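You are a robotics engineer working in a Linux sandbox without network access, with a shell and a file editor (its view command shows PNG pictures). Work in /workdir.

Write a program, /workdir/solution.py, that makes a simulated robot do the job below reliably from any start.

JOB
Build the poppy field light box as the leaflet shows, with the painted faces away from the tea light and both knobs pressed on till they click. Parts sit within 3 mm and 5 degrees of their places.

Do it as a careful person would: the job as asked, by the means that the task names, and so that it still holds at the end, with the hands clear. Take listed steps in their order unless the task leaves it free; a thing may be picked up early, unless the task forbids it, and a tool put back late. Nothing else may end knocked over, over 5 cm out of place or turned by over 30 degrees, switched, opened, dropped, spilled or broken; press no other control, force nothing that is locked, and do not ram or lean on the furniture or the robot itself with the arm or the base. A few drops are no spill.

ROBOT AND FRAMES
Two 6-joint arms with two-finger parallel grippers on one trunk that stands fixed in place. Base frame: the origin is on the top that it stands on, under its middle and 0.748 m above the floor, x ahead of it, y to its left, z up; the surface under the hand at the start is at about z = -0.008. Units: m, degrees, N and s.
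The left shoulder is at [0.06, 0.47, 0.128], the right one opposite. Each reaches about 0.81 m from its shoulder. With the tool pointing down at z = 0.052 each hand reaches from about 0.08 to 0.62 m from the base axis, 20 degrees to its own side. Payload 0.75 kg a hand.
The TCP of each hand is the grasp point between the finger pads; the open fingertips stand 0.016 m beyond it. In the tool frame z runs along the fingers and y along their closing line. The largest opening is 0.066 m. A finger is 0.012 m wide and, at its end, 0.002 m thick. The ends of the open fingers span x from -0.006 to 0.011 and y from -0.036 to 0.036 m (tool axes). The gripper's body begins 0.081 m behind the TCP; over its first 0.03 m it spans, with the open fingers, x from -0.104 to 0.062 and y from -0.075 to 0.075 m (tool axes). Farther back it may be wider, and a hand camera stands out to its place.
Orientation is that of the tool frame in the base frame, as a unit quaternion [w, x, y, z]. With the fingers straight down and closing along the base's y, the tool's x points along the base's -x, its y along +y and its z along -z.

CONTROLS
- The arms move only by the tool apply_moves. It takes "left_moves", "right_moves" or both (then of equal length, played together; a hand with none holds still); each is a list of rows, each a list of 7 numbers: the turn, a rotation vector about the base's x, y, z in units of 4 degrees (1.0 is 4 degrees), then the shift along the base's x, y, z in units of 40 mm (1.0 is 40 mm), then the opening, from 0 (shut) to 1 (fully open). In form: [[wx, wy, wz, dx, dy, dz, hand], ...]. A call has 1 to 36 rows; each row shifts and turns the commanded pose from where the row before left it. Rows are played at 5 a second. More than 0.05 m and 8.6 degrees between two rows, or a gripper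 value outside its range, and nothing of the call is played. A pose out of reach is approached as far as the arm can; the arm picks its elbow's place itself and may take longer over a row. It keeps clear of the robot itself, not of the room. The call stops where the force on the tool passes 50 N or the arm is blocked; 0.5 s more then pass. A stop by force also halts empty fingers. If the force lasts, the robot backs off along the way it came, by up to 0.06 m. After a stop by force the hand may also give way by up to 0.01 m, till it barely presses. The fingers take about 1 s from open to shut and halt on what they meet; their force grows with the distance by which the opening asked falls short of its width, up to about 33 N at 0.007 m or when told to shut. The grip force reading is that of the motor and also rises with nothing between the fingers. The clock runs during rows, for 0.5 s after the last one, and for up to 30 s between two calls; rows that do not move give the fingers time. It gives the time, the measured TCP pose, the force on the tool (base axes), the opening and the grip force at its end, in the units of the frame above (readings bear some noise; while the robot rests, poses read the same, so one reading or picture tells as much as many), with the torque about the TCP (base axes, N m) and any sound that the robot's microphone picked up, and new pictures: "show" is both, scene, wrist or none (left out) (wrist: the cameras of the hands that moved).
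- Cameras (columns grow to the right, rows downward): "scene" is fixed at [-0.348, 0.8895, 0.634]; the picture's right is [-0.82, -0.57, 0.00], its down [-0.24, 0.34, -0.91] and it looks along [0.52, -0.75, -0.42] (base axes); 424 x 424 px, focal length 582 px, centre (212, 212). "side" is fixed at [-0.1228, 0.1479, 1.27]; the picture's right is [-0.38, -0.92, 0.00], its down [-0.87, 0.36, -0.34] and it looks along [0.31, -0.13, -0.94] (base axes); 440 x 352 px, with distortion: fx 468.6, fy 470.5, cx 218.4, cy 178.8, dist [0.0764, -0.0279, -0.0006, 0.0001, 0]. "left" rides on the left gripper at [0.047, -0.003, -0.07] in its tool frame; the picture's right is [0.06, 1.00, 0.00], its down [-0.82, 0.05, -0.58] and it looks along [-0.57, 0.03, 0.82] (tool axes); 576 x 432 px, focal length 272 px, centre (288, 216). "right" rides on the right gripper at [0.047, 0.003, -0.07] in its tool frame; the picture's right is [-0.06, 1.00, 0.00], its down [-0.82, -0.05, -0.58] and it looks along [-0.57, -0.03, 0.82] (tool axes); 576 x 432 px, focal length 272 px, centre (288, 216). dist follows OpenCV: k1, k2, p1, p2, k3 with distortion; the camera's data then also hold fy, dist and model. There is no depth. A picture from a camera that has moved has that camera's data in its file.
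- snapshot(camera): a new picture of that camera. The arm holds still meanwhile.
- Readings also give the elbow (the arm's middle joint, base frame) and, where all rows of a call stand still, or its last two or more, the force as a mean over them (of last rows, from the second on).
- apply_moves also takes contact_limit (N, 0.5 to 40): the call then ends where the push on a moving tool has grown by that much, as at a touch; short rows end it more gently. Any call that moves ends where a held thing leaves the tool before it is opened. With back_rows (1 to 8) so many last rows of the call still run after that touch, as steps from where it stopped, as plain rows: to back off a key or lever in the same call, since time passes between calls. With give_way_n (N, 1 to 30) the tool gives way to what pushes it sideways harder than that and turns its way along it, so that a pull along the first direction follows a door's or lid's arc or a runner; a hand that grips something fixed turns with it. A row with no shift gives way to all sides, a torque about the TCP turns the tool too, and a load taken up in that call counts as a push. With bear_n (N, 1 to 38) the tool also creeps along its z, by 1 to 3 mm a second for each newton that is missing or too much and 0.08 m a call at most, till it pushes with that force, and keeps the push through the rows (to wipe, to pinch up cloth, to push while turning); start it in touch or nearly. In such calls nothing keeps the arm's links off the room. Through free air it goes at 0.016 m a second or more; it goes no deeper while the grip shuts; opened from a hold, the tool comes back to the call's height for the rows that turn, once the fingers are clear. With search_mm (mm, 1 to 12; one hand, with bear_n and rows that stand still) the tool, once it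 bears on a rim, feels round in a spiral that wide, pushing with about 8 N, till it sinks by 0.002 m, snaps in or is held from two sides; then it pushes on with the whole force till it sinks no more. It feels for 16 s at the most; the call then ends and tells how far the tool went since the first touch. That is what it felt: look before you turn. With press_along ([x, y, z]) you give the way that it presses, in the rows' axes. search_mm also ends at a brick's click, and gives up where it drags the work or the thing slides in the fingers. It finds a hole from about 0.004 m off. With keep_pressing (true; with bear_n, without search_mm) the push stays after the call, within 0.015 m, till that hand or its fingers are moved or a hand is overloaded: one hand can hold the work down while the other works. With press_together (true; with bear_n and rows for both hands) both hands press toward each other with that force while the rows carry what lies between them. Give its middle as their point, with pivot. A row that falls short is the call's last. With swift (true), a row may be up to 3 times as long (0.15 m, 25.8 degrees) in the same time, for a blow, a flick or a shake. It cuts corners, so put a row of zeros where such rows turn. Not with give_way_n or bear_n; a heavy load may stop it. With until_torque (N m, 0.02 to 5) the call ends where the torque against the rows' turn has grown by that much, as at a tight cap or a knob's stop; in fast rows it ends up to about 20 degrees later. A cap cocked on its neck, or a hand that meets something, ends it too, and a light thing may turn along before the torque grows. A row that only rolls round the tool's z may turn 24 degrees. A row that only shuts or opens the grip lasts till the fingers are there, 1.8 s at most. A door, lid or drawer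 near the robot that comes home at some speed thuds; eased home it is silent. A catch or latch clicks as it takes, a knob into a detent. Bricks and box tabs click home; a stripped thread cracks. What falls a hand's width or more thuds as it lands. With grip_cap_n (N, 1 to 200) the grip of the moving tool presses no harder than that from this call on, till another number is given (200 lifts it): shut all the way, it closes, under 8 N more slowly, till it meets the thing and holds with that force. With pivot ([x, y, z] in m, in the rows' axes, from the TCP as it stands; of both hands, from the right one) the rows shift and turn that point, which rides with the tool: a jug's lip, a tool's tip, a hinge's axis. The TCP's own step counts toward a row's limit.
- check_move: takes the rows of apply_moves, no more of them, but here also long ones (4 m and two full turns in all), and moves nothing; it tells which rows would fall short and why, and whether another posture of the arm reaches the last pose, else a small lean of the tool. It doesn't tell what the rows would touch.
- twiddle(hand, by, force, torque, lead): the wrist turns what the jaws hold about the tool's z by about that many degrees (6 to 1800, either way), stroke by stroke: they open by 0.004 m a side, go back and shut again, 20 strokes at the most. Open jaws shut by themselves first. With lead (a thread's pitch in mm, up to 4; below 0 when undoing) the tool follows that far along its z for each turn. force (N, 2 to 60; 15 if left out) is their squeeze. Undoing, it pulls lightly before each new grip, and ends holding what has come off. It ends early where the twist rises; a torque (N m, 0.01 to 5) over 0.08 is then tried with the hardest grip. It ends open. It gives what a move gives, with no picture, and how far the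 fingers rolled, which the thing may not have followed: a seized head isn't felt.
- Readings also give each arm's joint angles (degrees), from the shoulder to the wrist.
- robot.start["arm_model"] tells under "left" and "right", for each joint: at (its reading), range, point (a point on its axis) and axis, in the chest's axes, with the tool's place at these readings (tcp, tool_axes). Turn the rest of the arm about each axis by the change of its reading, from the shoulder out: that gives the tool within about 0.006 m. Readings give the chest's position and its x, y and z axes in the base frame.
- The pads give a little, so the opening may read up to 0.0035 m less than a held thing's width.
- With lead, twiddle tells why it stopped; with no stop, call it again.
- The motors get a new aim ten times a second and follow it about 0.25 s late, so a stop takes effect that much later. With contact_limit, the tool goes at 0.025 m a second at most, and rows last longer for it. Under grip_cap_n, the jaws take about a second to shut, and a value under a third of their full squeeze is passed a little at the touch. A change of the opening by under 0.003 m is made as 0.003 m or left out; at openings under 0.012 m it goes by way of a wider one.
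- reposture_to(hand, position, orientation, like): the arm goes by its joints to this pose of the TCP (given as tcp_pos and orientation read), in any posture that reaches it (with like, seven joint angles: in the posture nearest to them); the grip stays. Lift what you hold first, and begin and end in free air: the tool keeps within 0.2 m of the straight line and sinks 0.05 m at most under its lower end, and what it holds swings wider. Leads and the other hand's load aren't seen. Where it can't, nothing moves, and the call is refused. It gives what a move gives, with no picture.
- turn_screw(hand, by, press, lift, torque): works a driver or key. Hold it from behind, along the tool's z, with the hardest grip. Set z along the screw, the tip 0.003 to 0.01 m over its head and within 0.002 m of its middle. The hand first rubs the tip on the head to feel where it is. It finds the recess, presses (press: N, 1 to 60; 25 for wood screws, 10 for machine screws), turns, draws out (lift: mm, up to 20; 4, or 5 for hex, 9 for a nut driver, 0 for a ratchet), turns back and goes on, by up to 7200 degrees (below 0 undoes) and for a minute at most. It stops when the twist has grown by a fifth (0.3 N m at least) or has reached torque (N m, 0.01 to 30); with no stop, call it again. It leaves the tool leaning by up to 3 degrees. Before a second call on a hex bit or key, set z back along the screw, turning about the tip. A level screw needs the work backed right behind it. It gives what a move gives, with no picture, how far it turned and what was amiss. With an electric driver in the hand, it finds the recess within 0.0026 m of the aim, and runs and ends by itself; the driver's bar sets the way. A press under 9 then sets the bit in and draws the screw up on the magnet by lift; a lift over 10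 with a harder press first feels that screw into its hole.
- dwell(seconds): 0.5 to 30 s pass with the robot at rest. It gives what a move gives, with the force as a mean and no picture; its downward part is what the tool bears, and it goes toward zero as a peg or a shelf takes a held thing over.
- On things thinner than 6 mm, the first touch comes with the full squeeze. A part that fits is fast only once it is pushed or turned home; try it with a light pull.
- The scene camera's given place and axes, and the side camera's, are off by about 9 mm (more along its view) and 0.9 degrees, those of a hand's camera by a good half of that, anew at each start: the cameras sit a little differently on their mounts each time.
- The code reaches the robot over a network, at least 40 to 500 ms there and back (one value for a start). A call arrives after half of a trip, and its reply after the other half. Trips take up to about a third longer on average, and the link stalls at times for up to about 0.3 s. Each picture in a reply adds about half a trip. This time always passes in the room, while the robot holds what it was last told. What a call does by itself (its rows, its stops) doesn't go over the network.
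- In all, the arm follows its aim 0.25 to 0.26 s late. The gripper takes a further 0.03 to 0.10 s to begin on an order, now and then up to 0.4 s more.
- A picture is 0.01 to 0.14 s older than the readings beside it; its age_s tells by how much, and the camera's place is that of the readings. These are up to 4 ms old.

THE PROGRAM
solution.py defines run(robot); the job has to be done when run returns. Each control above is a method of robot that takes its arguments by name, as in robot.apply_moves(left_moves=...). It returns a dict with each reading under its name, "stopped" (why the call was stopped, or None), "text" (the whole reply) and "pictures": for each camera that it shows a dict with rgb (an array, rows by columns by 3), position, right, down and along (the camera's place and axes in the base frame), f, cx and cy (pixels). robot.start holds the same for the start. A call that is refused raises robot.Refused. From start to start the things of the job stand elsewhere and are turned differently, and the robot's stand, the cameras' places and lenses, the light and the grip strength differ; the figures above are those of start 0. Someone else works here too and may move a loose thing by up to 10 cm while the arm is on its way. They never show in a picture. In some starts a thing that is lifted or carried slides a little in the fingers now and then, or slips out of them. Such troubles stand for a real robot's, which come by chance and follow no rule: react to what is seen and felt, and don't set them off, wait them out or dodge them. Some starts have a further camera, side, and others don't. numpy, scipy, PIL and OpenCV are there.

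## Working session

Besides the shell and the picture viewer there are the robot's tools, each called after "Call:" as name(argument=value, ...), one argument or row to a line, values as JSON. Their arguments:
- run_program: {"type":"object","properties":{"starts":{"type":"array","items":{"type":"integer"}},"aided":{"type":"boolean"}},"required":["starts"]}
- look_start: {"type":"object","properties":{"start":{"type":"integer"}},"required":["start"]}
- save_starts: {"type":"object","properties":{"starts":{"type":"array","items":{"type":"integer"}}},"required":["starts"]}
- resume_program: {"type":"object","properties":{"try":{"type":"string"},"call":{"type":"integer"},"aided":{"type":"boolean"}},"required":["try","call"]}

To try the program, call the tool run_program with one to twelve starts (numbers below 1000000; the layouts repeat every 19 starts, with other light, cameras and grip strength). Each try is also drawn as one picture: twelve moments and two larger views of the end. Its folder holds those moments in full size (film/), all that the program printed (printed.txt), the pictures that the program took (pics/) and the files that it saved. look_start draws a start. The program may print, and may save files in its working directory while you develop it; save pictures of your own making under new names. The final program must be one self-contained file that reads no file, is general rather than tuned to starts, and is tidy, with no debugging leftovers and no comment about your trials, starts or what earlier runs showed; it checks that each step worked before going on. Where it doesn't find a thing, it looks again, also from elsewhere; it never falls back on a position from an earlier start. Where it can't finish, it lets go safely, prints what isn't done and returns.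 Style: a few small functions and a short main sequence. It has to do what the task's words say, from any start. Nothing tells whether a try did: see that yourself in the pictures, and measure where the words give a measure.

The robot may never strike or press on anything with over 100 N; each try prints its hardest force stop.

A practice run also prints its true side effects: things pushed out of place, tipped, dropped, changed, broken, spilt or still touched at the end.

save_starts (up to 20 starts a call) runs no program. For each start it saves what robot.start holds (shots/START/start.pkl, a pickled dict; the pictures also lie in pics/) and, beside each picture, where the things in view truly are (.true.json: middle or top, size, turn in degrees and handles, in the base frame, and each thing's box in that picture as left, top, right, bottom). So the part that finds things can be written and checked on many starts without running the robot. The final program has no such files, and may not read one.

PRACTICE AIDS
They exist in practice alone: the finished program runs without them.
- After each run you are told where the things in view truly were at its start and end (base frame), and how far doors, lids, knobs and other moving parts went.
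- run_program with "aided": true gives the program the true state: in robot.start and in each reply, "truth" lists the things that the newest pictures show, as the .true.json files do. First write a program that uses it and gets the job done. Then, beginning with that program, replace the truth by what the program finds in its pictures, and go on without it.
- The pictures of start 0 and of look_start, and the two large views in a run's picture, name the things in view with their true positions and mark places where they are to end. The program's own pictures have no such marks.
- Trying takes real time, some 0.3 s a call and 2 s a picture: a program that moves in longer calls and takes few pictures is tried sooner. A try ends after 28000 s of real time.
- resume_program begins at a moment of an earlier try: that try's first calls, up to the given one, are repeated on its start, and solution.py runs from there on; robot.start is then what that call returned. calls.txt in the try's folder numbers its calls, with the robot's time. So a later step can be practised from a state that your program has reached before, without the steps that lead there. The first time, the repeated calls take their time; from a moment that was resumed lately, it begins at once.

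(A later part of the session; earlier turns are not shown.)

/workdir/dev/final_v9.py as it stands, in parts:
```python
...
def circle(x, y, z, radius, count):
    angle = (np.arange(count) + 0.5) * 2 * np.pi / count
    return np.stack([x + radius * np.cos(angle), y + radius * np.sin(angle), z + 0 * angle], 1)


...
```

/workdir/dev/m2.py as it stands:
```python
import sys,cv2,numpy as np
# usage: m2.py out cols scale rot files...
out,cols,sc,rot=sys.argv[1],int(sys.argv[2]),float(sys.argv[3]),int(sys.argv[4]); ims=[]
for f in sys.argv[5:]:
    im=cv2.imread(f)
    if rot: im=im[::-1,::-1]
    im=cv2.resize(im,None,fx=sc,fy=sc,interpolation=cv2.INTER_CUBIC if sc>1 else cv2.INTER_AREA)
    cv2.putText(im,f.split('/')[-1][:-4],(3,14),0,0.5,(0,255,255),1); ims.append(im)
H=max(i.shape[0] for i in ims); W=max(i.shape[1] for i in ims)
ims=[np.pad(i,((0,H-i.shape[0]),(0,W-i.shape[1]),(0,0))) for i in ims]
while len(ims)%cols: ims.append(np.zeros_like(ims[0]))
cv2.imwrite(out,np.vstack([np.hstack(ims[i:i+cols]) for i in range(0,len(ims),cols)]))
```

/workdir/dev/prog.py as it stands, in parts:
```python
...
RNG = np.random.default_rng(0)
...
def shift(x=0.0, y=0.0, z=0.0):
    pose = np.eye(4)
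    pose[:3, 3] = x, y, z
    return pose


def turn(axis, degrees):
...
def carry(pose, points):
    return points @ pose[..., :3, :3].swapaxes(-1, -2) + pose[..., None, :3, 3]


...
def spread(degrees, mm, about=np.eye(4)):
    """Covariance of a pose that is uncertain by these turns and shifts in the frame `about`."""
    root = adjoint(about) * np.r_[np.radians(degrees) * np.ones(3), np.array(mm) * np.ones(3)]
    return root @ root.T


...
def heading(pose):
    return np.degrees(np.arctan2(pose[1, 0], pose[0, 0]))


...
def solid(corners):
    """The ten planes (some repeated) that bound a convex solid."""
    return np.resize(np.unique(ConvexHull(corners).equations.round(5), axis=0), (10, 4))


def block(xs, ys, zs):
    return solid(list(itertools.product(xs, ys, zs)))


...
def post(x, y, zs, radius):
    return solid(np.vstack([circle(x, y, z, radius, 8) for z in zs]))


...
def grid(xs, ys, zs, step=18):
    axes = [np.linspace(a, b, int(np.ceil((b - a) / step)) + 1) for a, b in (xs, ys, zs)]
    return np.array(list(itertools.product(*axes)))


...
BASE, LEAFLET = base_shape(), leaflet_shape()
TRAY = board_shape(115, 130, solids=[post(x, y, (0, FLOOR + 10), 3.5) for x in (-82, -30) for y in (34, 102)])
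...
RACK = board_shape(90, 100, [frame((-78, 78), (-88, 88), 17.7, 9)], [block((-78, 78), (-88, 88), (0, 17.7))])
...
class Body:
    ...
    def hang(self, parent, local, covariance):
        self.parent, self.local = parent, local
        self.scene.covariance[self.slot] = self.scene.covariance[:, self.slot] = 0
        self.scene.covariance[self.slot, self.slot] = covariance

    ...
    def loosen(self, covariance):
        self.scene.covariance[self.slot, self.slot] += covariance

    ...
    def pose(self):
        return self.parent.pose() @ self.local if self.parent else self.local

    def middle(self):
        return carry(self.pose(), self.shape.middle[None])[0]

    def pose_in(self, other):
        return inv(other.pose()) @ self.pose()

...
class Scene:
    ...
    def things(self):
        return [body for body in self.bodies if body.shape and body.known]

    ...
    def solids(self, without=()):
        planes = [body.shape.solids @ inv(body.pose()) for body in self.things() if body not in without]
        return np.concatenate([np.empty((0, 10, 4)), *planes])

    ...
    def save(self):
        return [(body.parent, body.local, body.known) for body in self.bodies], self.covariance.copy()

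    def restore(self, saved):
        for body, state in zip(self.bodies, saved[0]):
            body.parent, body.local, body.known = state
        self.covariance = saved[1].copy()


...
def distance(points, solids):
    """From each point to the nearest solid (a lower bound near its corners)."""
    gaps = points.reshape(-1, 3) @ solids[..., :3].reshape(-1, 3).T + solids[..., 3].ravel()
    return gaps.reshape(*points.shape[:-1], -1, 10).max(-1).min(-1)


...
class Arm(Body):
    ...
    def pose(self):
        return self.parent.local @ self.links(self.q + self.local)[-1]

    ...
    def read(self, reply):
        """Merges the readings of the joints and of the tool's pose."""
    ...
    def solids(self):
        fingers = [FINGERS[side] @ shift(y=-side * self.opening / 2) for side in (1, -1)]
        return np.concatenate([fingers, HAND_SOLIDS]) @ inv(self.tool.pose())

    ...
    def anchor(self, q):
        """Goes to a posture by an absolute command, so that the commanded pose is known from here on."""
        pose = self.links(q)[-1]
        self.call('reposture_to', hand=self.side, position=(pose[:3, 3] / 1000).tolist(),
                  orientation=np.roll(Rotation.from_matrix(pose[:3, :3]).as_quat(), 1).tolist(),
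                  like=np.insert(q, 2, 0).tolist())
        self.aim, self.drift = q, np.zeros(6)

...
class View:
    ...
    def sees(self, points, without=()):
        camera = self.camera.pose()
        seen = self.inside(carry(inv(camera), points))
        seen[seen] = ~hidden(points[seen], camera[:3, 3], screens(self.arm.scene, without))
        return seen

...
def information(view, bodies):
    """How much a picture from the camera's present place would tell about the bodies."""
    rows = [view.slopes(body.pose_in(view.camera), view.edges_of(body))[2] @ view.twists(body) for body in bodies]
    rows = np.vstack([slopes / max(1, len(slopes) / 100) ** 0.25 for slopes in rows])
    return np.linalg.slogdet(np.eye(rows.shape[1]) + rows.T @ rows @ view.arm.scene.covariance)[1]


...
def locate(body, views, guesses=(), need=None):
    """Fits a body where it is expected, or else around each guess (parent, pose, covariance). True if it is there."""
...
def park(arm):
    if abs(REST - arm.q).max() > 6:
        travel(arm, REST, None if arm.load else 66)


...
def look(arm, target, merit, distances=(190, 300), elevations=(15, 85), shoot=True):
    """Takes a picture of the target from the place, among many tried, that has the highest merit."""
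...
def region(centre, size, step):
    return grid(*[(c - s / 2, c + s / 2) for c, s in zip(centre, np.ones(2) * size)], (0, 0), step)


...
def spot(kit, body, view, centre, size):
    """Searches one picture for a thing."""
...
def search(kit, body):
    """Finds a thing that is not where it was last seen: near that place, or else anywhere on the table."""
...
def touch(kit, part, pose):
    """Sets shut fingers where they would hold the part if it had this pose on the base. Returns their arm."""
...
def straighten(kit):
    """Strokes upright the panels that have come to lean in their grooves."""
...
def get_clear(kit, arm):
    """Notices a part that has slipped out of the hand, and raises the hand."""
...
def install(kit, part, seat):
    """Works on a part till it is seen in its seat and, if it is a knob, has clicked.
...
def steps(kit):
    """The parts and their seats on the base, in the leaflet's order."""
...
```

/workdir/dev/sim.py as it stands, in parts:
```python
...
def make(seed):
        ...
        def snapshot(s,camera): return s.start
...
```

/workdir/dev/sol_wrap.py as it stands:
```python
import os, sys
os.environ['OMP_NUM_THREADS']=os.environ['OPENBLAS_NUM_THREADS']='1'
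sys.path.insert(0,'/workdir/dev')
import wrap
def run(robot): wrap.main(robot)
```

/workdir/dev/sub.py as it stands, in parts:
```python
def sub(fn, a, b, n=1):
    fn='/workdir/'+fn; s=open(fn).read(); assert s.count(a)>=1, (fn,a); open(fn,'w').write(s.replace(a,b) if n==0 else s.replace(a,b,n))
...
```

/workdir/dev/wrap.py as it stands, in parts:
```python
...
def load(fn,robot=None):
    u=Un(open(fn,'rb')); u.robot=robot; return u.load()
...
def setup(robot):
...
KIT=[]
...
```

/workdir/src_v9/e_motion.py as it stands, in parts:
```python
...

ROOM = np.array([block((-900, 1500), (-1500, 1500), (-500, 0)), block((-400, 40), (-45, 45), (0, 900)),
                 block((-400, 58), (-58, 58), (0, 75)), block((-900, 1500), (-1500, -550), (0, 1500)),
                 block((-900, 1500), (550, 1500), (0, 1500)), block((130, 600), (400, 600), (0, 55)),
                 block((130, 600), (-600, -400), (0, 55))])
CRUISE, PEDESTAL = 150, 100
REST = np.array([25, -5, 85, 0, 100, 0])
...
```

```bash
cd /workdir/runs/036_start138764 && awk '$2>295 && $2<480' calls.txt | awk '{printf "%s:%s%s ", $1,$2,($4=="snapshot"?"S":"")}'; echo; python - <<'E'
import glob,json,numpy as np
fs=sorted(glob.glob('pics/*.json'))
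fs=[f for f in fs if not f.startswith('pics/000')]
sn=[l.split() for l in open('calls.txt') if 'snapshot' in l]
print(len(fs),len(sn))
for f,s in zip(fs,sn):
    if 280<float(s[1])<500:
        j=json.load(open(f)); print(f[5:-5],s[0],s[1],np.round(np.array(j['position'])*1000))
E
```

```text
100:295.6 101:295.7S 102:297.3 103:299.1 104:300.4 105:300.5S 106:300.6S 107:307.9 108:314.5 109:314.5S 110:316.0 111:317.6 112:319.0 113:320.5 114:323.9 115:330.9 116:332.0 117:338.0 118:345.6 119:345.7S 120:351.1 121:351.1S 122:354.8 123:354.9S 124:358.4 125:358.5S 126:362.0 127:362.1S 128:365.4 129:365.5S 130:372.5 131:372.6S 132:376.9 133:377.0S 134:385.1 135:385.2S 136:390.5 137:390.6S 138:395.6 139:395.7S 140:402.4 141:402.4S 142:410.0 143:414.6 144:414.7S 145:423.3 146:425.7 147:425.8S 148:429.1 149:429.2S 150:437.6 151:440.4 152:440.4S 153:441.9 154:443.5 155:445.1 156:446.7 157:448.4 158:450.2 159:451.8 160:453.4 161:454.9 162:456.3 163:458.1 164:459.5 165:467.4 166:468.8 167:468.9S 168:476.3 169:476.3S 
260 260
114_right 89 281.1 [ 323. -122.  147.]
115_left 90 281.1 [218.  59. 202.]
127_right 101 295.7 [ 323. -122.  147.]
132_left 105 300.5 [215.  57. 234.]
133_right 106 300.6 [ 323. -122.  147.]
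136_left 109 314.5 [215. 282. 229.]
148_right 119 345.7 [ 88.  -2. 313.]
150_right 121 351.1 [253.  16. 311.]
152_right 123 354.9 [265.  16. 309.]
155_right 125 358.5 [286. -30. 326.]
157_right 127 362.1 [240.   3. 340.]
159_right 129 365.5 [224.  18. 349.]
161_right 131 372.6 [ 245. -223.  365.]
163_right 133 377.0 [ 193. -164.  321.]
166_right 135 385.2 [ 247. -180.  364.]
168_right 137 390.6 [ 178. -112.  332.]
170_right 139 395.7 [ 323. -108.  313.]
172_right 141 402.4 [131. -28. 338.]
176_left 144 414.7 [306. 279. 375.]
179_left 147 425.8 [286.  86. 349.]
181_left 149 429.2 [283. 149. 365.]
185_left 152 440.4 [254. 265. 246.]
201_left 167 468.9 [255.  66. 339.]
203_left 169 476.3 [292. 300. 336.]
205_left 171 483.3 [254. 285. 238.]
```

```bash
cd /workdir/runs/036_start138764/pics && python ../../../dev/m2.py /workdir/dev/m.png 3 0.8 0 136_left.png 148_right.png 150_right.png 176_left.png 181_left.png 185_left.png; cat 136_left.json | head -c 900
```

```text
{"position": [0.2149, 0.2818, 0.2287], "right": [0.9945, 0.1026, 0.0228], "down": [0.0854, -0.9158, 0.3923], "along": [0.0611, -0.3882, -0.9195], "f": 272.0, "cx": 288.0, "cy": 216.0, "age_s": 0.022}
```

View /workdir/dev/m.png

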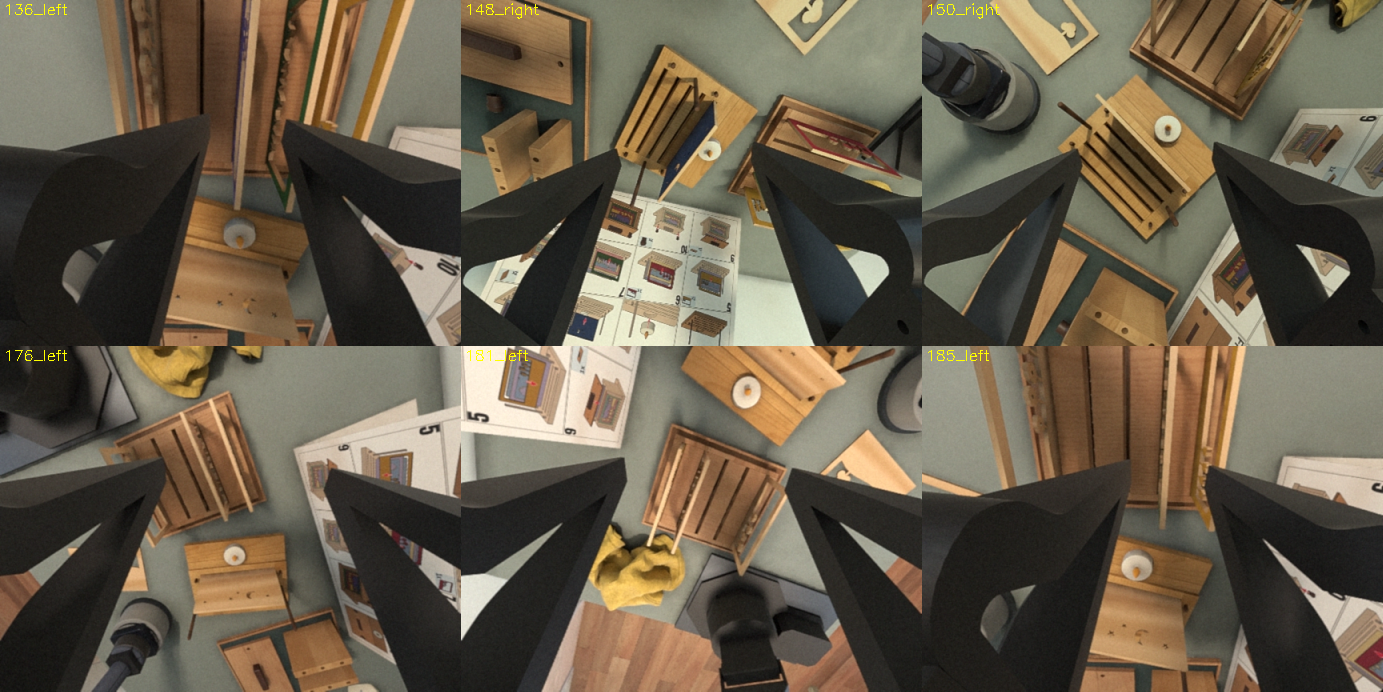

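```bash
cd /workdir && cat dev/sol_probe.py; cat > solution.py <<'E'
def run(robot):
    o=robot.start
    print(o['text'][:900])
    o=robot.snapshot(camera='scene')
    for t in o.get('truth') or []:
        if 'panel' in t['name'] or 'cut-out' in t['name']: print(t['name'],t['centre'],t['yaw'],t['tilt'])
    robot.snapshot(camera='left'); robot.snapshot(camera='right')
E
```

```text
def run(robot):
    print('\n'.join(l for l in robot.start['text'].split('\n') if not l.startswith(('right', 'chest'))))
    o = robot.snapshot(camera='left')
    for t in o['truth']:
        if 'wheat' in t['name'] or 'grass' in t['name']: print(t['name'], t['centre'], t['yaw'], t['tilt'])
    raise SystemError('probe only')
```

Call:
resume_program(
  try="036_start138764",
  call=114,
  aided=true,
)

```text
start 138764: the program ran to its end; ended at 324 s after 3 calls; force stops 0; side effects: scene hill is still touched; picture: runs/037_start138764/film.png
truly, at the start (base frame, m): grooved base middle [0.224, 0.042, 0.053], turned -13.0 degrees; green grass panel middle [0.251, 0.258, 0.046], turned -89.0 degrees; red poppy panel middle [0.143, 0.255, 0.046], turned -89.0 degrees; yellow wheat panel middle [0.287, 0.259, 0.046], turned -89.0 degrees; purple hill panel middle [0.215, 0.257, 0.046], turned -89.0 degrees; blue sky panel middle [0.179, 0.256, 0.046], turned -89.0 degrees; side wall middle [0.321, -0.132, 0.04], turned -88.0 degrees; side wall middle [0.323, -0.184, 0.04], turned -88.0 degrees; case roof middle [0.188, -0.219, 0.009], turned -88.0 degrees; electric tea light middle [0.343, -0.285, 0.015], turned -173.0 degrees; dark wooden knob middle [0.273, -0.229, 0.006], turned -176.0 degrees; dark wooden knob middle [0.294, -0.297, 0.009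], turned -88.0 degrees; light box leaflet middle [0.49, 0.031, 0.123], turned -88.0 degrees; case parts board middle [0.256, -0.217, -0.002], turned -88.0 degrees; cut-out board middle [0.215, 0.257, -0.001], turned -89.0 degrees; napkin middle [0.361, -0.424, 0.018], its own corners [[0.374, -0.344, -0.008], [0.462, -0.469, -0.003], [0.331, -0.527, -0.01], [0.229, -0.384, -0.009]], 31% lying open
truly, at the end (base frame, m): grooved base middle [0.224, 0.042, 0.053], turned -12.0 degrees; green grass panel middle [0.253, 0.258, 0.046], turned -88.0 degrees; red poppy panel middle [0.145, 0.255, 0.046], turned -88.0 degrees; yellow wheat panel middle [0.289, 0.259, 0.046], turned -88.0 degrees; purple hill panel middle [0.216, 0.257, 0.185], turned -89.0 degrees; blue sky panel middle [0.226, 0.057, 0.048], turned -12.0 degrees; side wall middle [0.321, -0.132, 0.04], turned -88.0 degrees; side wall middle [0.323, -0.184, 0.04], turned -88.0 degrees; case roof middle [0.188, -0.219, 0.009], turned -88.0 degrees; electric tea light middle [0.234, 0.095, 0.017], turned 112.0 degrees; dark wooden knob middle [0.273, -0.229, 0.006], turned -175.0 degrees; dark wooden knob middle [0.294, -0.297, 0.009], turned -88.0 degrees; cut-out board middle [0.217, 0.257, -0.001], turned -88.0 degrees; napkin middle [0.361, -0.424, 0.018], its own corners [[0.374, -0.344, -0.008], [0.462, -0.469, -0.003], [0.331, -0.527, -0.01], [0.229, -0.384, -0.009]], 31% lying open; yellow t-shirt middle [0.301, 0.461, 0.012], its own corners (two of the hem, then the upper outer ends) [[0.276, 0.412, -0.008], [0.243, 0.472, -0.008], [0.27, 0.508, -0.009], [0.372, 0.386, -0.009]], the middle of its top edge [0.292, 0.49, 0.02], 29% lying open; case parts board middle [0.256, -0.217, -0.002], turned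 -88.0 degrees
clock: 323.9
left_tcp_pos: [0.2192, 0.2588, 0.2501]
left_orientation: [-0.077, 0.687, 0.719, 0.073]
left_force: [-0.2, 0.1, -4.6]
left_mean force: [0.04, -0.41, -4.93]
left_ft_torque: [-0.26, -0.03, -0.01]
left_gripper_width: 0.0028
left_finger_force: 33.2
left_joint angles: [57.5, -11.1, 0.0, 98.9, -6.2, 102.7, -30.7]
left_elbow: [0.0599, 0.4701, 0.4341]
right_tcp_pos: [0.3593, -0.3313, 0.2851]
right_orientation: [0.001, -0.219, 0.976, 0.0]
right_force: [2.1, 1.2, -2.9]
right_mean force: [1.39, 1.13, -3.11]
right_ft_torque: [0.05, 0.07, 0.05]
right_gripper_width: 0.066
right_finger_force: 0.0
right_joint angles: [24.9, -4.8, 0.0, 84.6, 0.0, 100.2, -0.5]
right_elbow: [0.0908, -0.4551, 0.4319]
left joints allow a turn about the tool's z of: [140.0, -200.0]
chest position: [0.0001, 0.0, 0.128]
chest axes: [[1.0, 0.0, 0.0], [0.0, 1.0, 0.0], [0.0, 0.0, 1.0]]
green grass panel [0.253, 0.258, 0.046] -88.0 0
red poppy panel [0.145, 0.255, 0.046] -88.0 0
yellow wheat panel [0.289, 0.259, 0.046] -88.0 0
purple hill panel [0.216, 0.257, 0.185] -89.0 0
blue sky panel [0.226, 0.057, 0.048] -12.0 0
cut-out board [0.217, 0.257, -0.001] -88.0 0
```

Call:
resume_program(
  try="036_start138764",
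  call=115,
  aided=true,
)

```text
start 138764: the program ran to its end; ended at 332 s after 3 calls; force stops 0; side effects: scene hill is still touched; picture: runs/038_start138764/film.png
truly, at the start (base frame, m): grooved base middle [0.224, 0.042, 0.053], turned -13.0 degrees; green grass panel middle [0.251, 0.258, 0.046], turned -89.0 degrees; red poppy panel middle [0.143, 0.255, 0.046], turned -89.0 degrees; yellow wheat panel middle [0.287, 0.259, 0.046], turned -89.0 degrees; purple hill panel middle [0.215, 0.257, 0.046], turned -89.0 degrees; blue sky panel middle [0.179, 0.256, 0.046], turned -89.0 degrees; side wall middle [0.321, -0.132, 0.04], turned -88.0 degrees; side wall middle [0.323, -0.184, 0.04], turned -88.0 degrees; case roof middle [0.188, -0.219, 0.009], turned -88.0 degrees; electric tea light middle [0.343, -0.285, 0.015], turned -173.0 degrees; dark wooden knob middle [0.273, -0.229, 0.006], turned -176.0 degrees; dark wooden knob middle [0.294, -0.297, 0.009], turned -88.0 degrees; light box leaflet middle [0.49, 0.031, 0.123], turned -88.0 degrees; case parts board middle [0.256, -0.217, -0.002], turned -88.0 degrees; cut-out board middle [0.215, 0.257, -0.001], turned -89.0 degrees; napkin middle [0.361, -0.424, 0.018], its own corners [[0.374, -0.344, -0.008], [0.462, -0.469, -0.003], [0.331, -0.527, -0.01], [0.229, -0.384, -0.009]], 31% lying open
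truly, at the end (base frame, m): grooved base middle [0.224, 0.042, 0.053], turned -12.0 degrees; green grass panel middle [0.253, 0.258, 0.046], turned -88.0 degrees; red poppy panel middle [0.145, 0.255, 0.046], turned -88.0 degrees; yellow wheat panel middle [0.289, 0.259, 0.046], turned -88.0 degrees; purple hill panel middle [0.224, 0.039, 0.186], turned -13.0 degrees; blue sky panel middle [0.226, 0.057, 0.048], turned -12.0 degrees; side wall middle [0.321, -0.132, 0.04], turned -88.0 degrees; side wall middle [0.323, -0.184, 0.04], turned -88.0 degrees; case roof middle [0.188, -0.219, 0.009], turned -88.0 degrees; electric tea light middle [0.234, 0.095, 0.017], turned 112.0 degrees; dark wooden knob middle [0.273, -0.229, 0.006], turned -175.0 degrees; dark wooden knob middle [0.294, -0.297, 0.009], turned -88.0 degrees; napkin middle [0.361, -0.424, 0.018], its own corners [[0.374, -0.344, -0.008], [0.462, -0.469, -0.003], [0.331, -0.527, -0.01], [0.229, -0.384, -0.009]], 31% lying open; light box leaflet middle [0.49, 0.031, 0.123], turned -88.0 degrees; case parts board middle [0.256, -0.217, -0.002], turned -88.0 degrees; cut-out board middle [0.217, 0.257, -0.001], turned -88.0 degrees
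clock: 331.7
left_tcp_pos: [0.2277, 0.0417, 0.249]
left_orientation: [-0.082, 0.103, 0.991, 0.028]
left_force: [-4.5, 10.3, -5.3]
left_ft_torque: [-0.07, -0.13, -0.02]
left_gripper_width: 0.0028
left_finger_force: 32.7
left_joint angles: [65.8, 29.0, 0.0, 44.7, 7.2, 113.7, 56.3]
left_elbow: [0.1411, 0.29, 0.3611]
right_tcp_pos: [0.3591, -0.3311, 0.2854]
right_orientation: [0.001, -0.219, 0.976, 0.0]
right_force: [2.1, 0.9, -3.0]
right_ft_torque: [0.09, 0.04, 0.04]
right_gripper_width: 0.066
right_finger_force: 0.0
right_joint angles: [24.9, -4.8, 0.0, 84.6, 0.0, 100.2, -0.5]
right_elbow: [0.091, -0.456, 0.4319]
left joints allow a turn about the tool's z of: [230.0, -110.0]
chest position: [0.0001, 0.0, 0.128]
chest axes: [[1.0, 0.0, 0.0], [0.0, 1.0, 0.0], [0.0, 0.0, 1.0]]
green grass panel [0.253, 0.258, 0.046] -88.0 0
red poppy panel [0.145, 0.255, 0.046] -88.0 0
yellow wheat panel [0.289, 0.259, 0.046] -88.0 0
purple hill panel [0.224, 0.039, 0.186] -13.0 1
blue sky panel [0.226, 0.057, 0.048] -12.0 0
cut-out board [0.217, 0.257, -0.001] -88.0 0
```

```bash
cd /workdir && cp dev/final_v9.py solution.py
cd dev && python - <<'E'
import pickle,numpy as np,cv2
ims=[]
for n in (0,9,7):
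    s=pickle.load(open(f'/workdir/shots/{n}/start.pkl','rb')); p=s['pictures']['scene']
    im=cv2.resize(np.uint8(p['rgb'])[...,::-1],None,fx=2.2,fy=2.2,interpolation=cv2.INTER_CUBIC)
    def px(P):
        d=np.array(P)/1000-p['position']; return tuple(int(v*2.2) for v in (p['cx']+p['f']*(d@p['right'])/(d@p['along']),p['cy']+p['f']*(d@p['down'])/(d@p['along'])))
    for z in range(0,451,50):
        for x in range(-150,51,50): cv2.circle(im,px((x,0,z)),2,(0,255,255) if x else (0,0,255),-1)
        cv2.putText(im,str(z),px((70,0,z)),0,.4,(0,255,0))
    ims.append(im[:,480:])
cv2.imwrite('m.png',np.hstack(ims))
E
```

```text
(no output)
```

View /workdir/dev/m.png

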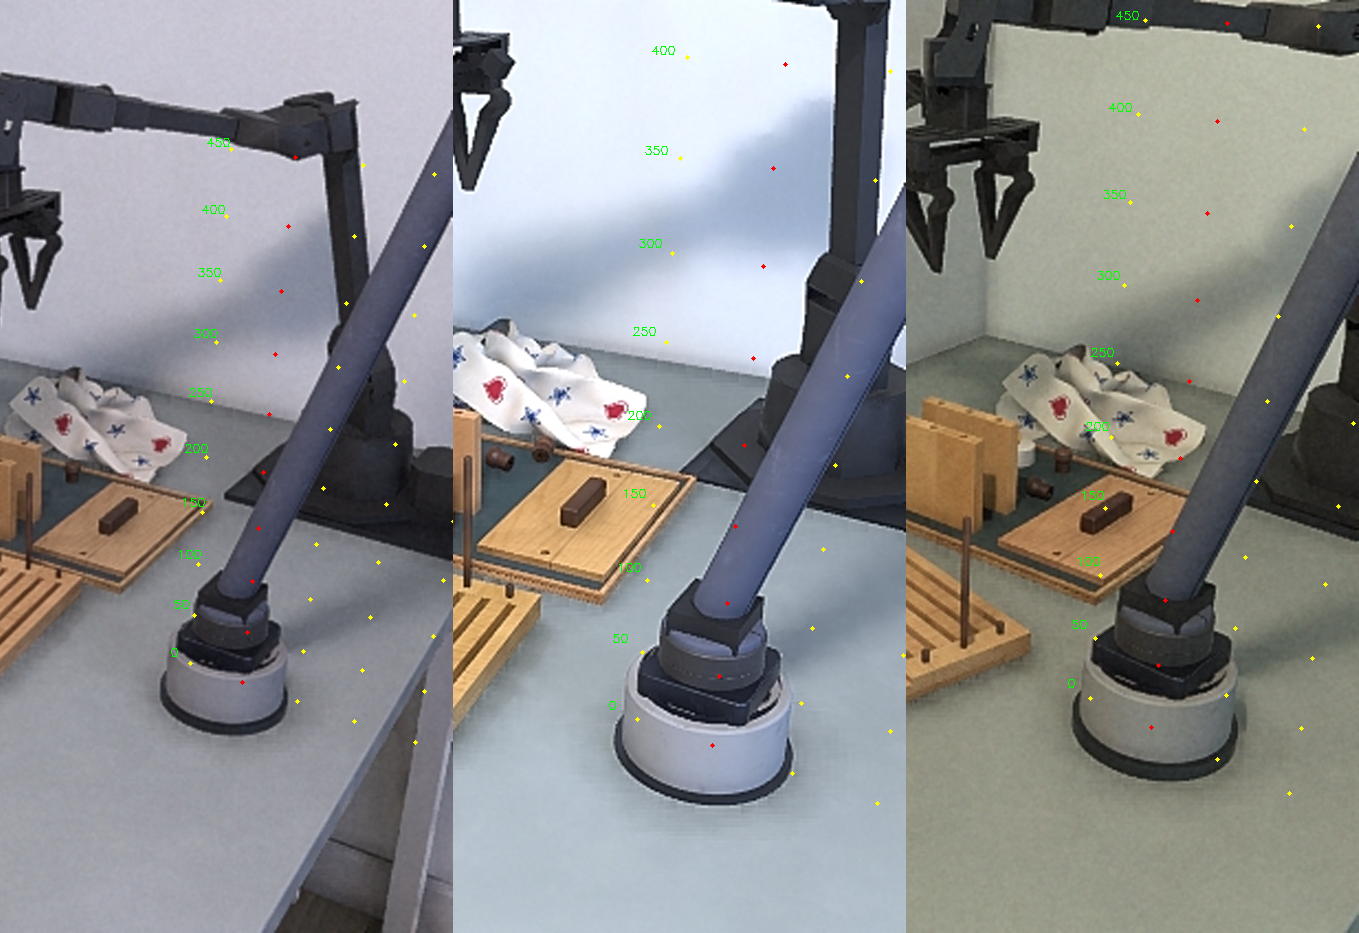

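```bash
cd /workdir/dev && python - <<'E'
import pickle,numpy as np,cv2,json
ims=[]
def draw(p,rgb,k):
    im=cv2.resize(rgb,None,fx=k,fy=k,interpolation=cv2.INTER_CUBIC)
    def px(P):
        d=np.array(P)/1000-p['position']; return tuple(int(v*k) for v in (p['cx']+p['f']*(d@p['right'])/(d@p['along']),p['cy']+p['f']*(d@p['down'])/(d@p['along'])))
    for z in range(0,451,25):
        for y in (-34,0,34): cv2.circle(im,px((34-max(0,z-120)*.3,y,z)),2,(0,255,255) if y else (0,0,255),-1)
    ims.append(cv2.resize(im,(576,432)))
for n in range(19):
    s=pickle.load(open(f'/workdir/shots/{n}/start.pkl','rb'))
    if 'side' in s['pictures'] and len(ims)<2: p=s['pictures']['side']; draw(p,np.uint8(p['rgb'])[...,::-1].copy(),1.3)
for f in '150_right','176_left':
    f='/workdir/runs/036_start138764/pics/'+f; draw(json.load(open(f+'.json')),cv2.imread(f+'.png'),1)
cv2.imwrite('m.png',np.vstack([np.hstack(ims[:2]),np.hstack(ims[2:])]))
E
cd /workdir; grep -h "MOVED" runs/0{19,21,22,25,30,32}_*/dev.txt | python -c "
import sys,re,numpy as np
for l in sys.stdin:
    m=re.search(r'MOVED (c\d+) (.{14}) \[(.*?)\]',l.ljust(40)) or re.search(r'MOVED (c\d+) (.*?) \[(.*?)\]',l)
    d=np.array(m[3].split(),float)
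    if np.hypot(*d[:2])>15 and abs(d[2])<4 and any(k in m[2] for k in ('grooved','board','case parts','light box')): print(l.strip()[:100])
" | head -30
```

```text
MOVED c115 case parts boa [-14.  21.   0.] at [ 244. -209.    5.] yaw -90.0 tilt 0
MOVED c389 case parts boa [13.  9.  0.] at [ 352. -245.    5.] yaw -100.0 tilt 0
MOVED c8 grooved base [ 56. -14.   0.] at [237. -20.  61.] yaw 169.0 tilt 0
MOVED c83 grooved base [ -2. -25.   0.] at [162. -41.  57.] yaw 12.0 tilt 0
MOVED c83 cut-out board [-88. -75.   0.] at [156. 130.   3.] yaw -78.0 tilt 0
MOVED c117 case parts boa [ 64. -11.   0.] at [ 321. -264.    2.] yaw -88.0 tilt 0
MOVED c117 light box leaf [36.  6.  0.] at [540. -13. 127.] yaw -88.0 tilt 0
MOVED c175 grooved base [ 5. 28.  0.] at [229.  70.  53.] yaw -18.0 tilt 0
MOVED c132 grooved base [-29.  56.   0.] at [265.  35.  57.] yaw -85.0 tilt 0
MOVED c20 grooved base [-68.  37.   0.] at [223.  41.  59.] yaw -2.0 tilt 0
MOVED c22 grooved base [68. -2.  0.] at [249.  -8.  61.] yaw 168.0 tilt 0
MOVED c8 grooved base [58. 18.  0.] at [320.  34.  55.] yaw -85.0 tilt 0
```

View /workdir/dev/m.png

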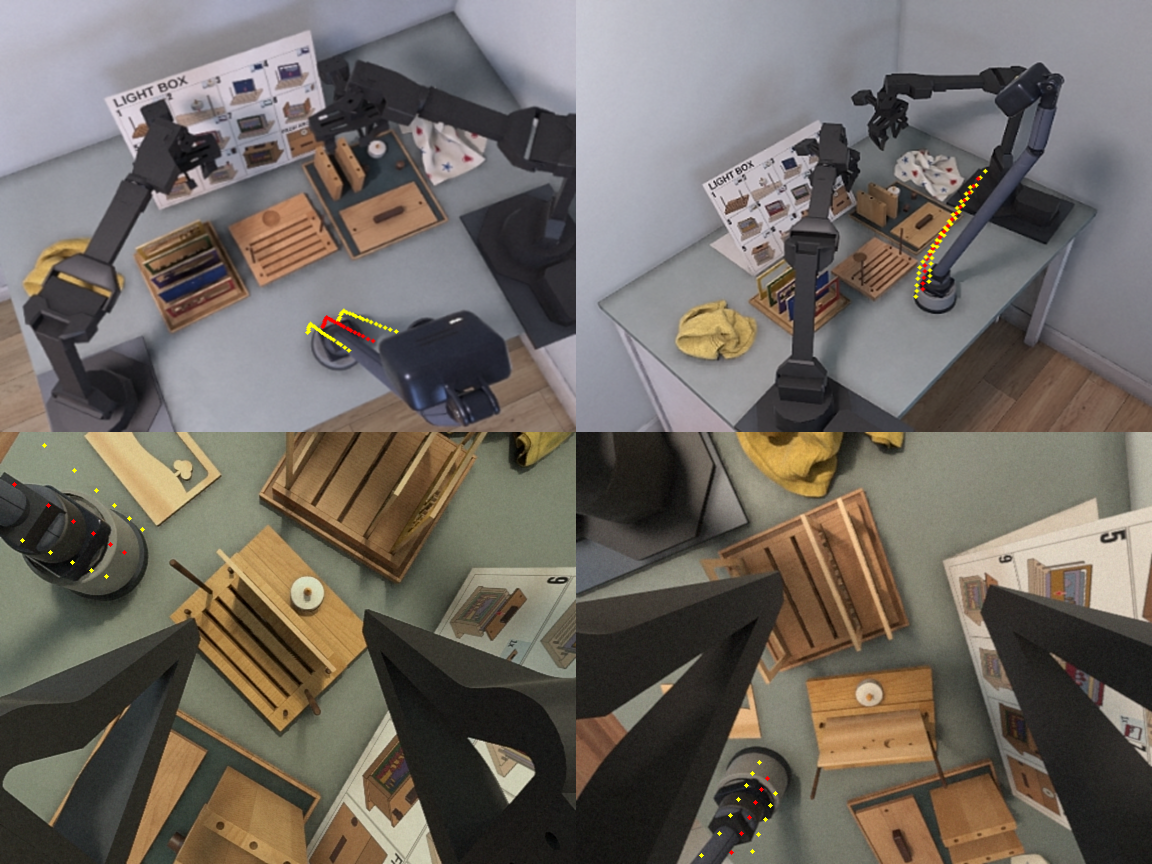

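```bash
cd /workdir/dev && export OMP_NUM_THREADS=1 && python - <<'E'
from sub import *
sub('src/e_motion.py','''ROOM = np.array([block((-900, 1500), (-1500, 1500), (-500, 0)), block((-400, 40), (-45, 45), (0, 900)),
                 block((-400, 58), (-58, 58), (0, 75)), block((-900, 1500), (-1500, -550), (0, 1500)),
                 block((-900, 1500), (550, 1500), (0, 1500)), block((130, 600), (400, 600), (0, 55)),
                 block((130, 600), (-600, -400), (0, 55))])
''','''TRUNK = [post(0, 0, (0, 78), 60),
         solid([(x, y, z) for x, z in ((-400, 0), (34, 0), (34, 126), (-200, 900), (-400, 900)) for y in (-36, 36)])]
ROOM = np.array([block((-900, 1500), (-1500, 1500), (-500, 0)), *TRUNK,
                 block((-900, 1500), (550, 1500), (0, 1500)), block((-900, 1500), (-1500, -550), (0, 1500)),
                 block((130, 600), (400, 600), (0, 55)), block((130, 600), (-600, -400), (0, 55))])
''')
E
bash build.sh; cat > simmove.py <<'E'
"""dry run with one big thing displaced"""
from sim import *
import sim
prog.plan=sim.P0
def foot(b):
    h={BASE:(92,79),TRAY:(115,130),RACK:(90,100)}[b.shape]
    return carry(b.pose(),grid((-h[0],h[0]),(-h[1],h[1]),(3,3),8))
def moved(n):
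    kit=make(n); G=np.random.default_rng(n+5)
    for p in [kit.light,kit.roof,*kit.walls,*kit.knobs]: p.hang(kit.tray,p.pose_in(kit.tray),spread(.1,.3))
    b=[kit.base,kit.base,kit.base,kit.rack,kit.tray][G.integers(5)]; old=b.local
    for _ in range(999):
        a,r,y=G.uniform(0,6.28),G.uniform(45,100),G.uniform(-5,5); d=r*np.cos(a),r*np.sin(a)
        b.local=shift(*d)@old@turn(Z,y); f=foot(b)
        if distance(f,kit.solids([x for x in kit.things() if x is b or x.parent is b])).min()>1 and norm(f[:,:2],axis=1).min()>53 and abs(f[:,1]).max()<400: break
    return kit,f'{b.name} {np.round(d)} at {b.local[:2,3].round()} {heading(b.local):.0f}'
if __name__=='__main__':
  for n in map(int,sys.argv[1:]):
    kit,s=moved(n); t=time.time(); print(n,n%19,s,end=': ')
    try:
        for i,(part,seat) in enumerate(list(steps(kit))):
            CUR[0]=part
            if i==8: straighten(kit)
            install(kit,part,seat)
            if i>8: touch(kit,part,shift(z=15)@part.local)
    except Trouble as e: print('FAILED',part.name,end=' ')
    print(f'{time.time()-t:.0f}s',flush=True)
E
(timeout 560 python simmove.py $(seq 19 2 70) > /tmp/r0.txt 2>&1 & timeout 560 python simmove.py $(seq 20 2 70) > /tmp/r1.txt 2>&1; wait); cat /tmp/r0.txt /tmp/r1.txt | sed -E 's/(\[[a-z ]{14}\])\1+/\1*/g' | cut -c1-200
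```

```text
19 0 base [61. 16.] at [323.  32.] -86: 21s
21 2 parts board [-64.  -3.] at [ 224. -267.] -91: 29s
23 4 panel rack [60. 20.] at [318. 234.] -91: 19s
25 6 base [ 57. -17.] at [221. -33.] 15: 25s
27 8 parts board [-96.   2.] at [ 239. -254.] -84: 24s
29 10 base [ 45. -23.] at [262. -14.] -92: 29s
31 12 base [-88. -28.] at [183.   8.] -91: 20s
33 14 base [ 43. -20.] at [322.  16.] -98: 34s
35 16 base [46. 13.] at [354.  19.] -86: 17s
37 18 base [-85.  35.] at [206.  39.] -1: 14s
39 1 panel rack [-3. 67.] at [278. 282.] -92: [no free way fo]*39s
41 3 base [ 45. -20.] at [226. -26.] 170: 14s
43 5 base [-86. -15.] at [229.  -8.] 85: 18s
45 7 panel rack [-63. -23.] at [152. 234.] -91: 21s
47 9 parts board [-66. -33.] at [ 200. -260.] -91: 26s
49 11 base [-49.  -6.] at [246.  32.] -97: 25s
51 13 base [-56. -16.] at [216.   3.] -172: 28s
53 15 base [-58. -13.] at [191. -19.] -103: 33s
55 17 base [47.  8.] at [340. -31.] -90: 22s
57 0 base [-93. -20.] at [169.  -4.] -89: 28s
59 2 base [-48.  -7.] at [214. -45.] -2: 29s
61 4 parts board [-90.  16.] at [ 146. -224.] -99: 17s
63 6 base [ 82. -13.] at [246. -29.] 7: 28s
20 1 base [57.  0.] at [247.   2.] -98: 21s
22 3 base [63. 12.] at [244.   6.] 172: 13s
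24 5 parts board [-74.  -3.] at [ 225. -228.] -92: 15s
26 7 base [57. -8.] at [281.  34.] -14: 23s
28 9 parts board [-86. -39.] at [ 180. -266.] -88: [no way to take][the knob was n]*[the knob is no]FAILED knob 43s
30 11 base [-93.  25.] at [202.  63.] -94: 15s
32 13 base [-90. -24.] at [182.  -5.] -172: 28s
34 15 parts board [-51. -13.] at [ 288. -267.] -97: [no way to take][the knob was n]*[the knob is no]FAILED knob 37s
36 17 panel rack [-70.  33.] at [236. 211.] -84: 29s
38 0 base [44. 13.] at [306.  29.] -82: 21s
40 2 parts board [-88.  -6.] at [ 200. -270.] -93: [no way to take][the knob was n]*[the knob is no]FAILED knob 33s
42 4 base [ 61. -13.] at [245.  -9.] -170: 22s
44 6 base [73. -2.] at [237. -18.] 7: 25s
46 8 base [-64.   6.] at [230. -15.] -84: 30s
48 10 panel rack [-16.  59.] at [205. 299.] -89: [no way to take][the purple was]*[the purple is ]FAILED purple 20s
50 12 parts board [-86.   4.] at [ 189. -203.] -82: 43s
52 14 base [-89.  18.] at [190.  54.] -103: 25s
54 16 panel rack [21. 50.] at [329. 271.] -92: 19s
56 18 base [-91.  40.] at [200.  44.] 2: 17s
58 1 base [56. -3.] at [246.  -1.] -97: 25s
60 3 base [ 72. -28.] at [253. -34.] 167: 22s
62 5 panel rack [51. 52.] at [332. 279.] -92: 17s
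64 7 base [-42.  17.] at [182.  59.] -11: 16s
```

```bash
cd /workdir/dev && export OMP_NUM_THREADS=1 && sed -i 's/\[G.integers(5)\]/[G.integers(5)*("BASE" not in os.environ)]/; s/G.uniform(45,100)/G.uniform(45 if _<800 else 15,100)/' simmove.py && cat > /tmp/t5671.py <<'E'
import sys; sys.path.insert(0,'/workdir/dev')
from sim import *
for x in (140,132):
    kit=make(5671); kit.base.local=shift(x,10)@turn(Z,-83)
    try:
        for i,(part,seat) in enumerate(list(steps(kit))): CUR[0]=part; install(kit,part,seat)
    except Trouble: print('FAILED')
    print()
E
python /tmp/t5671.py | cut -c1-400; export BASE=1; (timeout 500 python simmove.py $(seq 101 2 170) > /tmp/r0.txt 2>&1 & timeout 500 python simmove.py $(seq 100 2 170) > /tmp/r1.txt 2>&1; wait); cat /tmp/r0.txt /tmp/r1.txt | wc -l;  cat /tmp/r0.txt /tmp/r1.txt | sed -E 's/(\[[a-z ]{14}\])\1+/\1*/g' | grep ": \[\|Not" | cut -c1-200
```

```text
te:r0/0 bl:l10/10 pu:l10/10 ye:l0/0 re:l10/10 [no free way fo]gr:l0/0>[ 0 72] gr:l20/20 si:r10/10>[280  30] si:l0/0 si:r0/0 ro:r0/0 kn:r13/70d11.5g4.2 kn:r43/40d11.5g2.7 
te:r0/0 bl:l10/10 pu:l10/10 ye:l0/0 re:r30/30 gr:l0/0>[ 0 72] gr:l20/20 si:r10/10>[300  30] si:l0/0 si:r0/0 ro:r0/0 kn:r13/70d11.5g4.2 kn:r43/40d11.5g2.7 
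38
103 8 base [-74. -15.] at [220. -36.] -86: [no free way fo]27s
135 2 base [-64.  40.] at [198.   2.] -4: [no free way fo]34s
104 9 base [-45. -32.] at [181. -15.] -86: [no free way fo]*47s
```

```bash
cd /workdir/dev && cat > ident.py <<'E'
from wrap import *
import wrap,json
def main(robot):
    R=wrap.setup(robot); cfg=json.load(open('/workdir/dev/cfg2.json')); now=R.start
    cfg=cfg['true' if now['left_gripper_width']<.002 else 'false']
    kit,done,R.start=load(cfg['state'],R); wrap.KIT.append(kit)
    for a in kit.arms:
        if cfg.get('foreign'): a.read(now); a.grip=a.opening; a.anchor(a.q+(0,-2,0,0,0,0))
    get_clear(kit,kit.worker); park(kit.right)
    p=kit.panels[cfg['panel']]; p.places.pop('seat',0); p.fumbled=True; res=[]
    kit.unseen=[[block((100,400),(-120,110),(0,125))]]
    c=(p.places['home'][0].pose()@p.places['home'][1])[:2,3]
    for i in range(14):
        p.known=False; saved=kit.save()
        cover=region(c,210,25)+(0,0,10)
        view=look(kit.left,cover.mean(0),lambda v:12*v.sees(cover).mean()+4*RNG.random(),(260,380),(45,85))
        f=spot(kit,p,view,c,110); m=[round(p.match,2)]
        if f:
            m.append(round(np.degrees(np.arctan2(p.pose()[2,1],p.pose()[2,2]))))
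            p.loosen(spread(.5,.5))
            view=look(kit.left,p.middle(),lambda v:information(v,[p]),(190,300),(25,55))
            locate(p,[view]); m.append(round(p.match,2))
        kit.restore(saved); res.append([float(x) for x in m])
    print(res)
E
ls ../runs/032_start54472 | grep state | tr '\n' ' '; grep STEP ../runs/032_start54472/dev.txt | head -4; sed 's/import wrap/import ident as wrap/' sol_wrap.py > ../solution.py
```

```text
state107.pkl state140.pkl state169.pkl state223.pkl state259.pkl state293.pkl state326.pkl state369.pkl state414.pkl state454.pkl state48.pkl state78.pkl STEP 0 c48 tea light
STEP 1 c78 blue panel
STEP 2 c107 purple panel
STEP 3 c140 yellow panel
```

```bash
cd /workdir/dev && echo '{"true":{"state":"/workdir/dev/state142.pkl","foreign":1,"panel":2},"false":{"state":"/workdir/runs/032_start54472/state140.pkl","panel":1}}' > cfg2.json
```

```text
(no output)
```

Call:
resume_program(
  try="027_start1234",
  call=142,
  aided=true,
)

```text
start 1234: the program ran to its end; ended at 672 s after 72 calls; force stops 0; side effects: none; picture: runs/039_start1234/film.png
truly, at the start (base frame, m): grooved base middle [0.291, 0.004, 0.059], turned -3.0 degrees; green grass panel middle [0.273, 0.228, 0.052], turned -96.0 degrees; red poppy panel middle [0.166, 0.24, 0.052], turned -96.0 degrees; yellow wheat panel middle [0.309, 0.224, 0.052], turned -96.0 degrees; purple hill panel middle [0.237, 0.232, 0.052], turned -96.0 degrees; blue sky panel middle [0.201, 0.236, 0.052], turned -96.0 degrees; side wall middle [0.346, -0.136, 0.046], turned -87.0 degrees; side wall middle [0.349, -0.188, 0.046], turned -87.0 degrees; case roof middle [0.215, -0.226, 0.014], turned -87.0 degrees; electric tea light middle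 [0.393, -0.304, 0.02], turned 162.0 degrees; dark wooden knob middle [0.319, -0.248, 0.014], turned -87.0 degrees; dark wooden knob middle [0.322, -0.302, 0.014], turned -87.0 degrees; light box leaflet middle [0.514, 0.029, 0.129], turned -87.0 degrees; napkin middle [0.391, -0.427, 0.023], its own corners [[0.403, -0.347, -0.002], [0.492, -0.471, 0.003], [0.362, -0.531, -0.004], [0.258, -0.39, -0.003]], 31% lying open; case parts board middle [0.283, -0.222, 0.004], turned -87.0 degrees; cut-out board middle [0.237, 0.232, 0.005], turned -96.0 degrees
truly, at the end (base frame, m): grooved base middle [0.291, 0.004, 0.059], turned -3.0 degrees; green grass panel middle [0.269, 0.228, 0.052], turned -96.0 degrees; red poppy panel middle [0.166, 0.24, 0.052], turned -96.0 degrees; yellow wheat panel middle [0.29, 0.231, 0.059], turned -96.0 degrees; purple hill panel middle [0.291, -0.001, 0.054], turned -3.0 degrees; blue sky panel middle [0.292, 0.022, 0.054], turned -3.0 degrees; side wall middle [0.346, -0.136, 0.046], turned -87.0 degrees; side wall middle [0.349, -0.188, 0.046], turned -87.0 degrees; case roof middle [0.215, -0.226, 0.014], turned -87.0 degrees; electric tea light middle [0.294, 0.057, 0.022], turned -98.0 degrees; dark wooden knob middle [0.319, -0.248, 0.014], turned -87.0 degrees; dark wooden knob middle [0.322, -0.302, 0.014], turned -87.0 degrees; cut-out board middle [0.237, 0.232, 0.005], turned -96.0 degrees; yellow t-shirt middle [0.319, 0.456, 0.018], its own corners (two of the hem, then the upper outer ends) [[0.294, 0.407, -0.003], [0.261, 0.466, -0.002], [0.288, 0.503, -0.003], [0.391, 0.382, -0.003]], the middle of its top edge [0.31, 0.485, 0.026], 29% lying open; napkin middle [0.391, -0.427, 0.023], its own corners [[0.403, -0.347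, -0.002], [0.492, -0.471, 0.003], [0.362, -0.531, -0.004], [0.258, -0.39, -0.003]], 31% lying open; case parts board middle [0.283, -0.222, 0.004], turned -87.0 degrees
[[0.86, 25.0, 0.89], [0.75, 28.0, 0.79], [0.83, 25.0, 0.87], [0.85, 25.0, 0.91], [0.93, 25.0, 0.87], [0.83, 25.0, 0.95], [0.83, 25.0, 0.9], [0.87, 25.0, 0.92], [0.89, 25.0, 0.94], [0.82, 24.0, 0.82], [0.88, 27.0, 0.84], [0.85, 24.0, 0.93], [0.97, 25.0, 0.89], [0.91, 25.0, 0.87]]
```

Call:
resume_program(
  try="032_start54472",
  call=140,
  aided=true,
)

```text
start 54472: the program ran to its end; ended at 660 s after 65 calls; force stops 0; side effects: none; picture: runs/040_start54472/film.png
truly, at the start (base frame, m): grooved base middle [0.291, 0.004, 0.059], turned -3.0 degrees; green grass panel middle [0.273, 0.228, 0.052], turned -96.0 degrees; red poppy panel middle [0.166, 0.24, 0.052], turned -96.0 degrees; yellow wheat panel middle [0.309, 0.224, 0.052], turned -96.0 degrees; purple hill panel middle [0.237, 0.232, 0.052], turned -96.0 degrees; blue sky panel middle [0.201, 0.236, 0.052], turned -96.0 degrees; side wall middle [0.346, -0.136, 0.046], turned -87.0 degrees; side wall middle [0.349, -0.188, 0.046], turned -87.0 degrees; case roof middle [0.215, -0.226, 0.014], turned -87.0 degrees; electric tea light middle [0.393, -0.304, 0.02], turned 162.0 degrees; dark wooden knob middle [0.319, -0.248, 0.014], turned -87.0 degrees; dark wooden knob middle [0.322, -0.302, 0.014], turned -87.0 degrees; light box leaflet middle [0.514, 0.029, 0.129], turned -87.0 degrees; cut-out board middle [0.237, 0.232, 0.005], turned -96.0 degrees; case parts board middle [0.283, -0.222, 0.004], turned -87.0 degrees; napkin middle [0.391, -0.427, 0.023], its own corners [[0.403, -0.347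, -0.002], [0.492, -0.471, 0.003], [0.362, -0.531, -0.004], [0.258, -0.39, -0.003]], 31% lying open
truly, at the end (base frame, m): grooved base middle [0.291, 0.004, 0.059], turned -3.0 degrees; green grass panel middle [0.273, 0.228, 0.052], turned -96.0 degrees; red poppy panel middle [0.165, 0.24, 0.052], turned -96.0 degrees; yellow wheat panel middle [0.309, 0.224, 0.052], turned -96.0 degrees; purple hill panel middle [0.291, -0.001, 0.054], turned -3.0 degrees; blue sky panel middle [0.291, 0.019, 0.054], turned -3.0 degrees; side wall middle [0.346, -0.136, 0.046], turned -87.0 degrees; side wall middle [0.349, -0.188, 0.046], turned -87.0 degrees; case roof middle [0.215, -0.226, 0.014], turned -87.0 degrees; electric tea light middle [0.295, 0.057, 0.022], turned 139.0 degrees; dark wooden knob middle [0.319, -0.248, 0.014], turned -87.0 degrees; dark wooden knob middle [0.322, -0.302, 0.014], turned -87.0 degrees; cut-out board middle [0.237, 0.232, 0.005], turned -96.0 degrees; yellow t-shirt middle [0.319, 0.456, 0.018], its own corners (two of the hem, then the upper outer ends) [[0.294, 0.407, -0.003], [0.261, 0.466, -0.002], [0.288, 0.503, -0.003], [0.391, 0.382, -0.003]], the middle of its top edge [0.31, 0.485, 0.026], 29% lying open; napkin middle [0.391, -0.427, 0.023], its own corners [[0.403, -0.347, -0.002], [0.492, -0.471, 0.003], [0.362, -0.531, -0.004], [0.258, -0.39, -0.003]], 31% lying open; case parts board middle [0.283, -0.222, 0.004], turned -87.0 degrees
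[[0.57], [0.84, -22.0, 0.42], [0.73, -23.0, 0.67], [0.68], [0.79, -22.0, 0.49], [0.84, -20.0, 0.84], [0.77, -18.0, 0.54], [0.83, -21.0, 0.52], [0.79, -21.0, 0.32], [0.64], [0.92, -20.0, 0.51], [0.88, -20.0, 0.48], [0.7, 36.0, 0.23], [1.0, -18.0, 0.61]]
```

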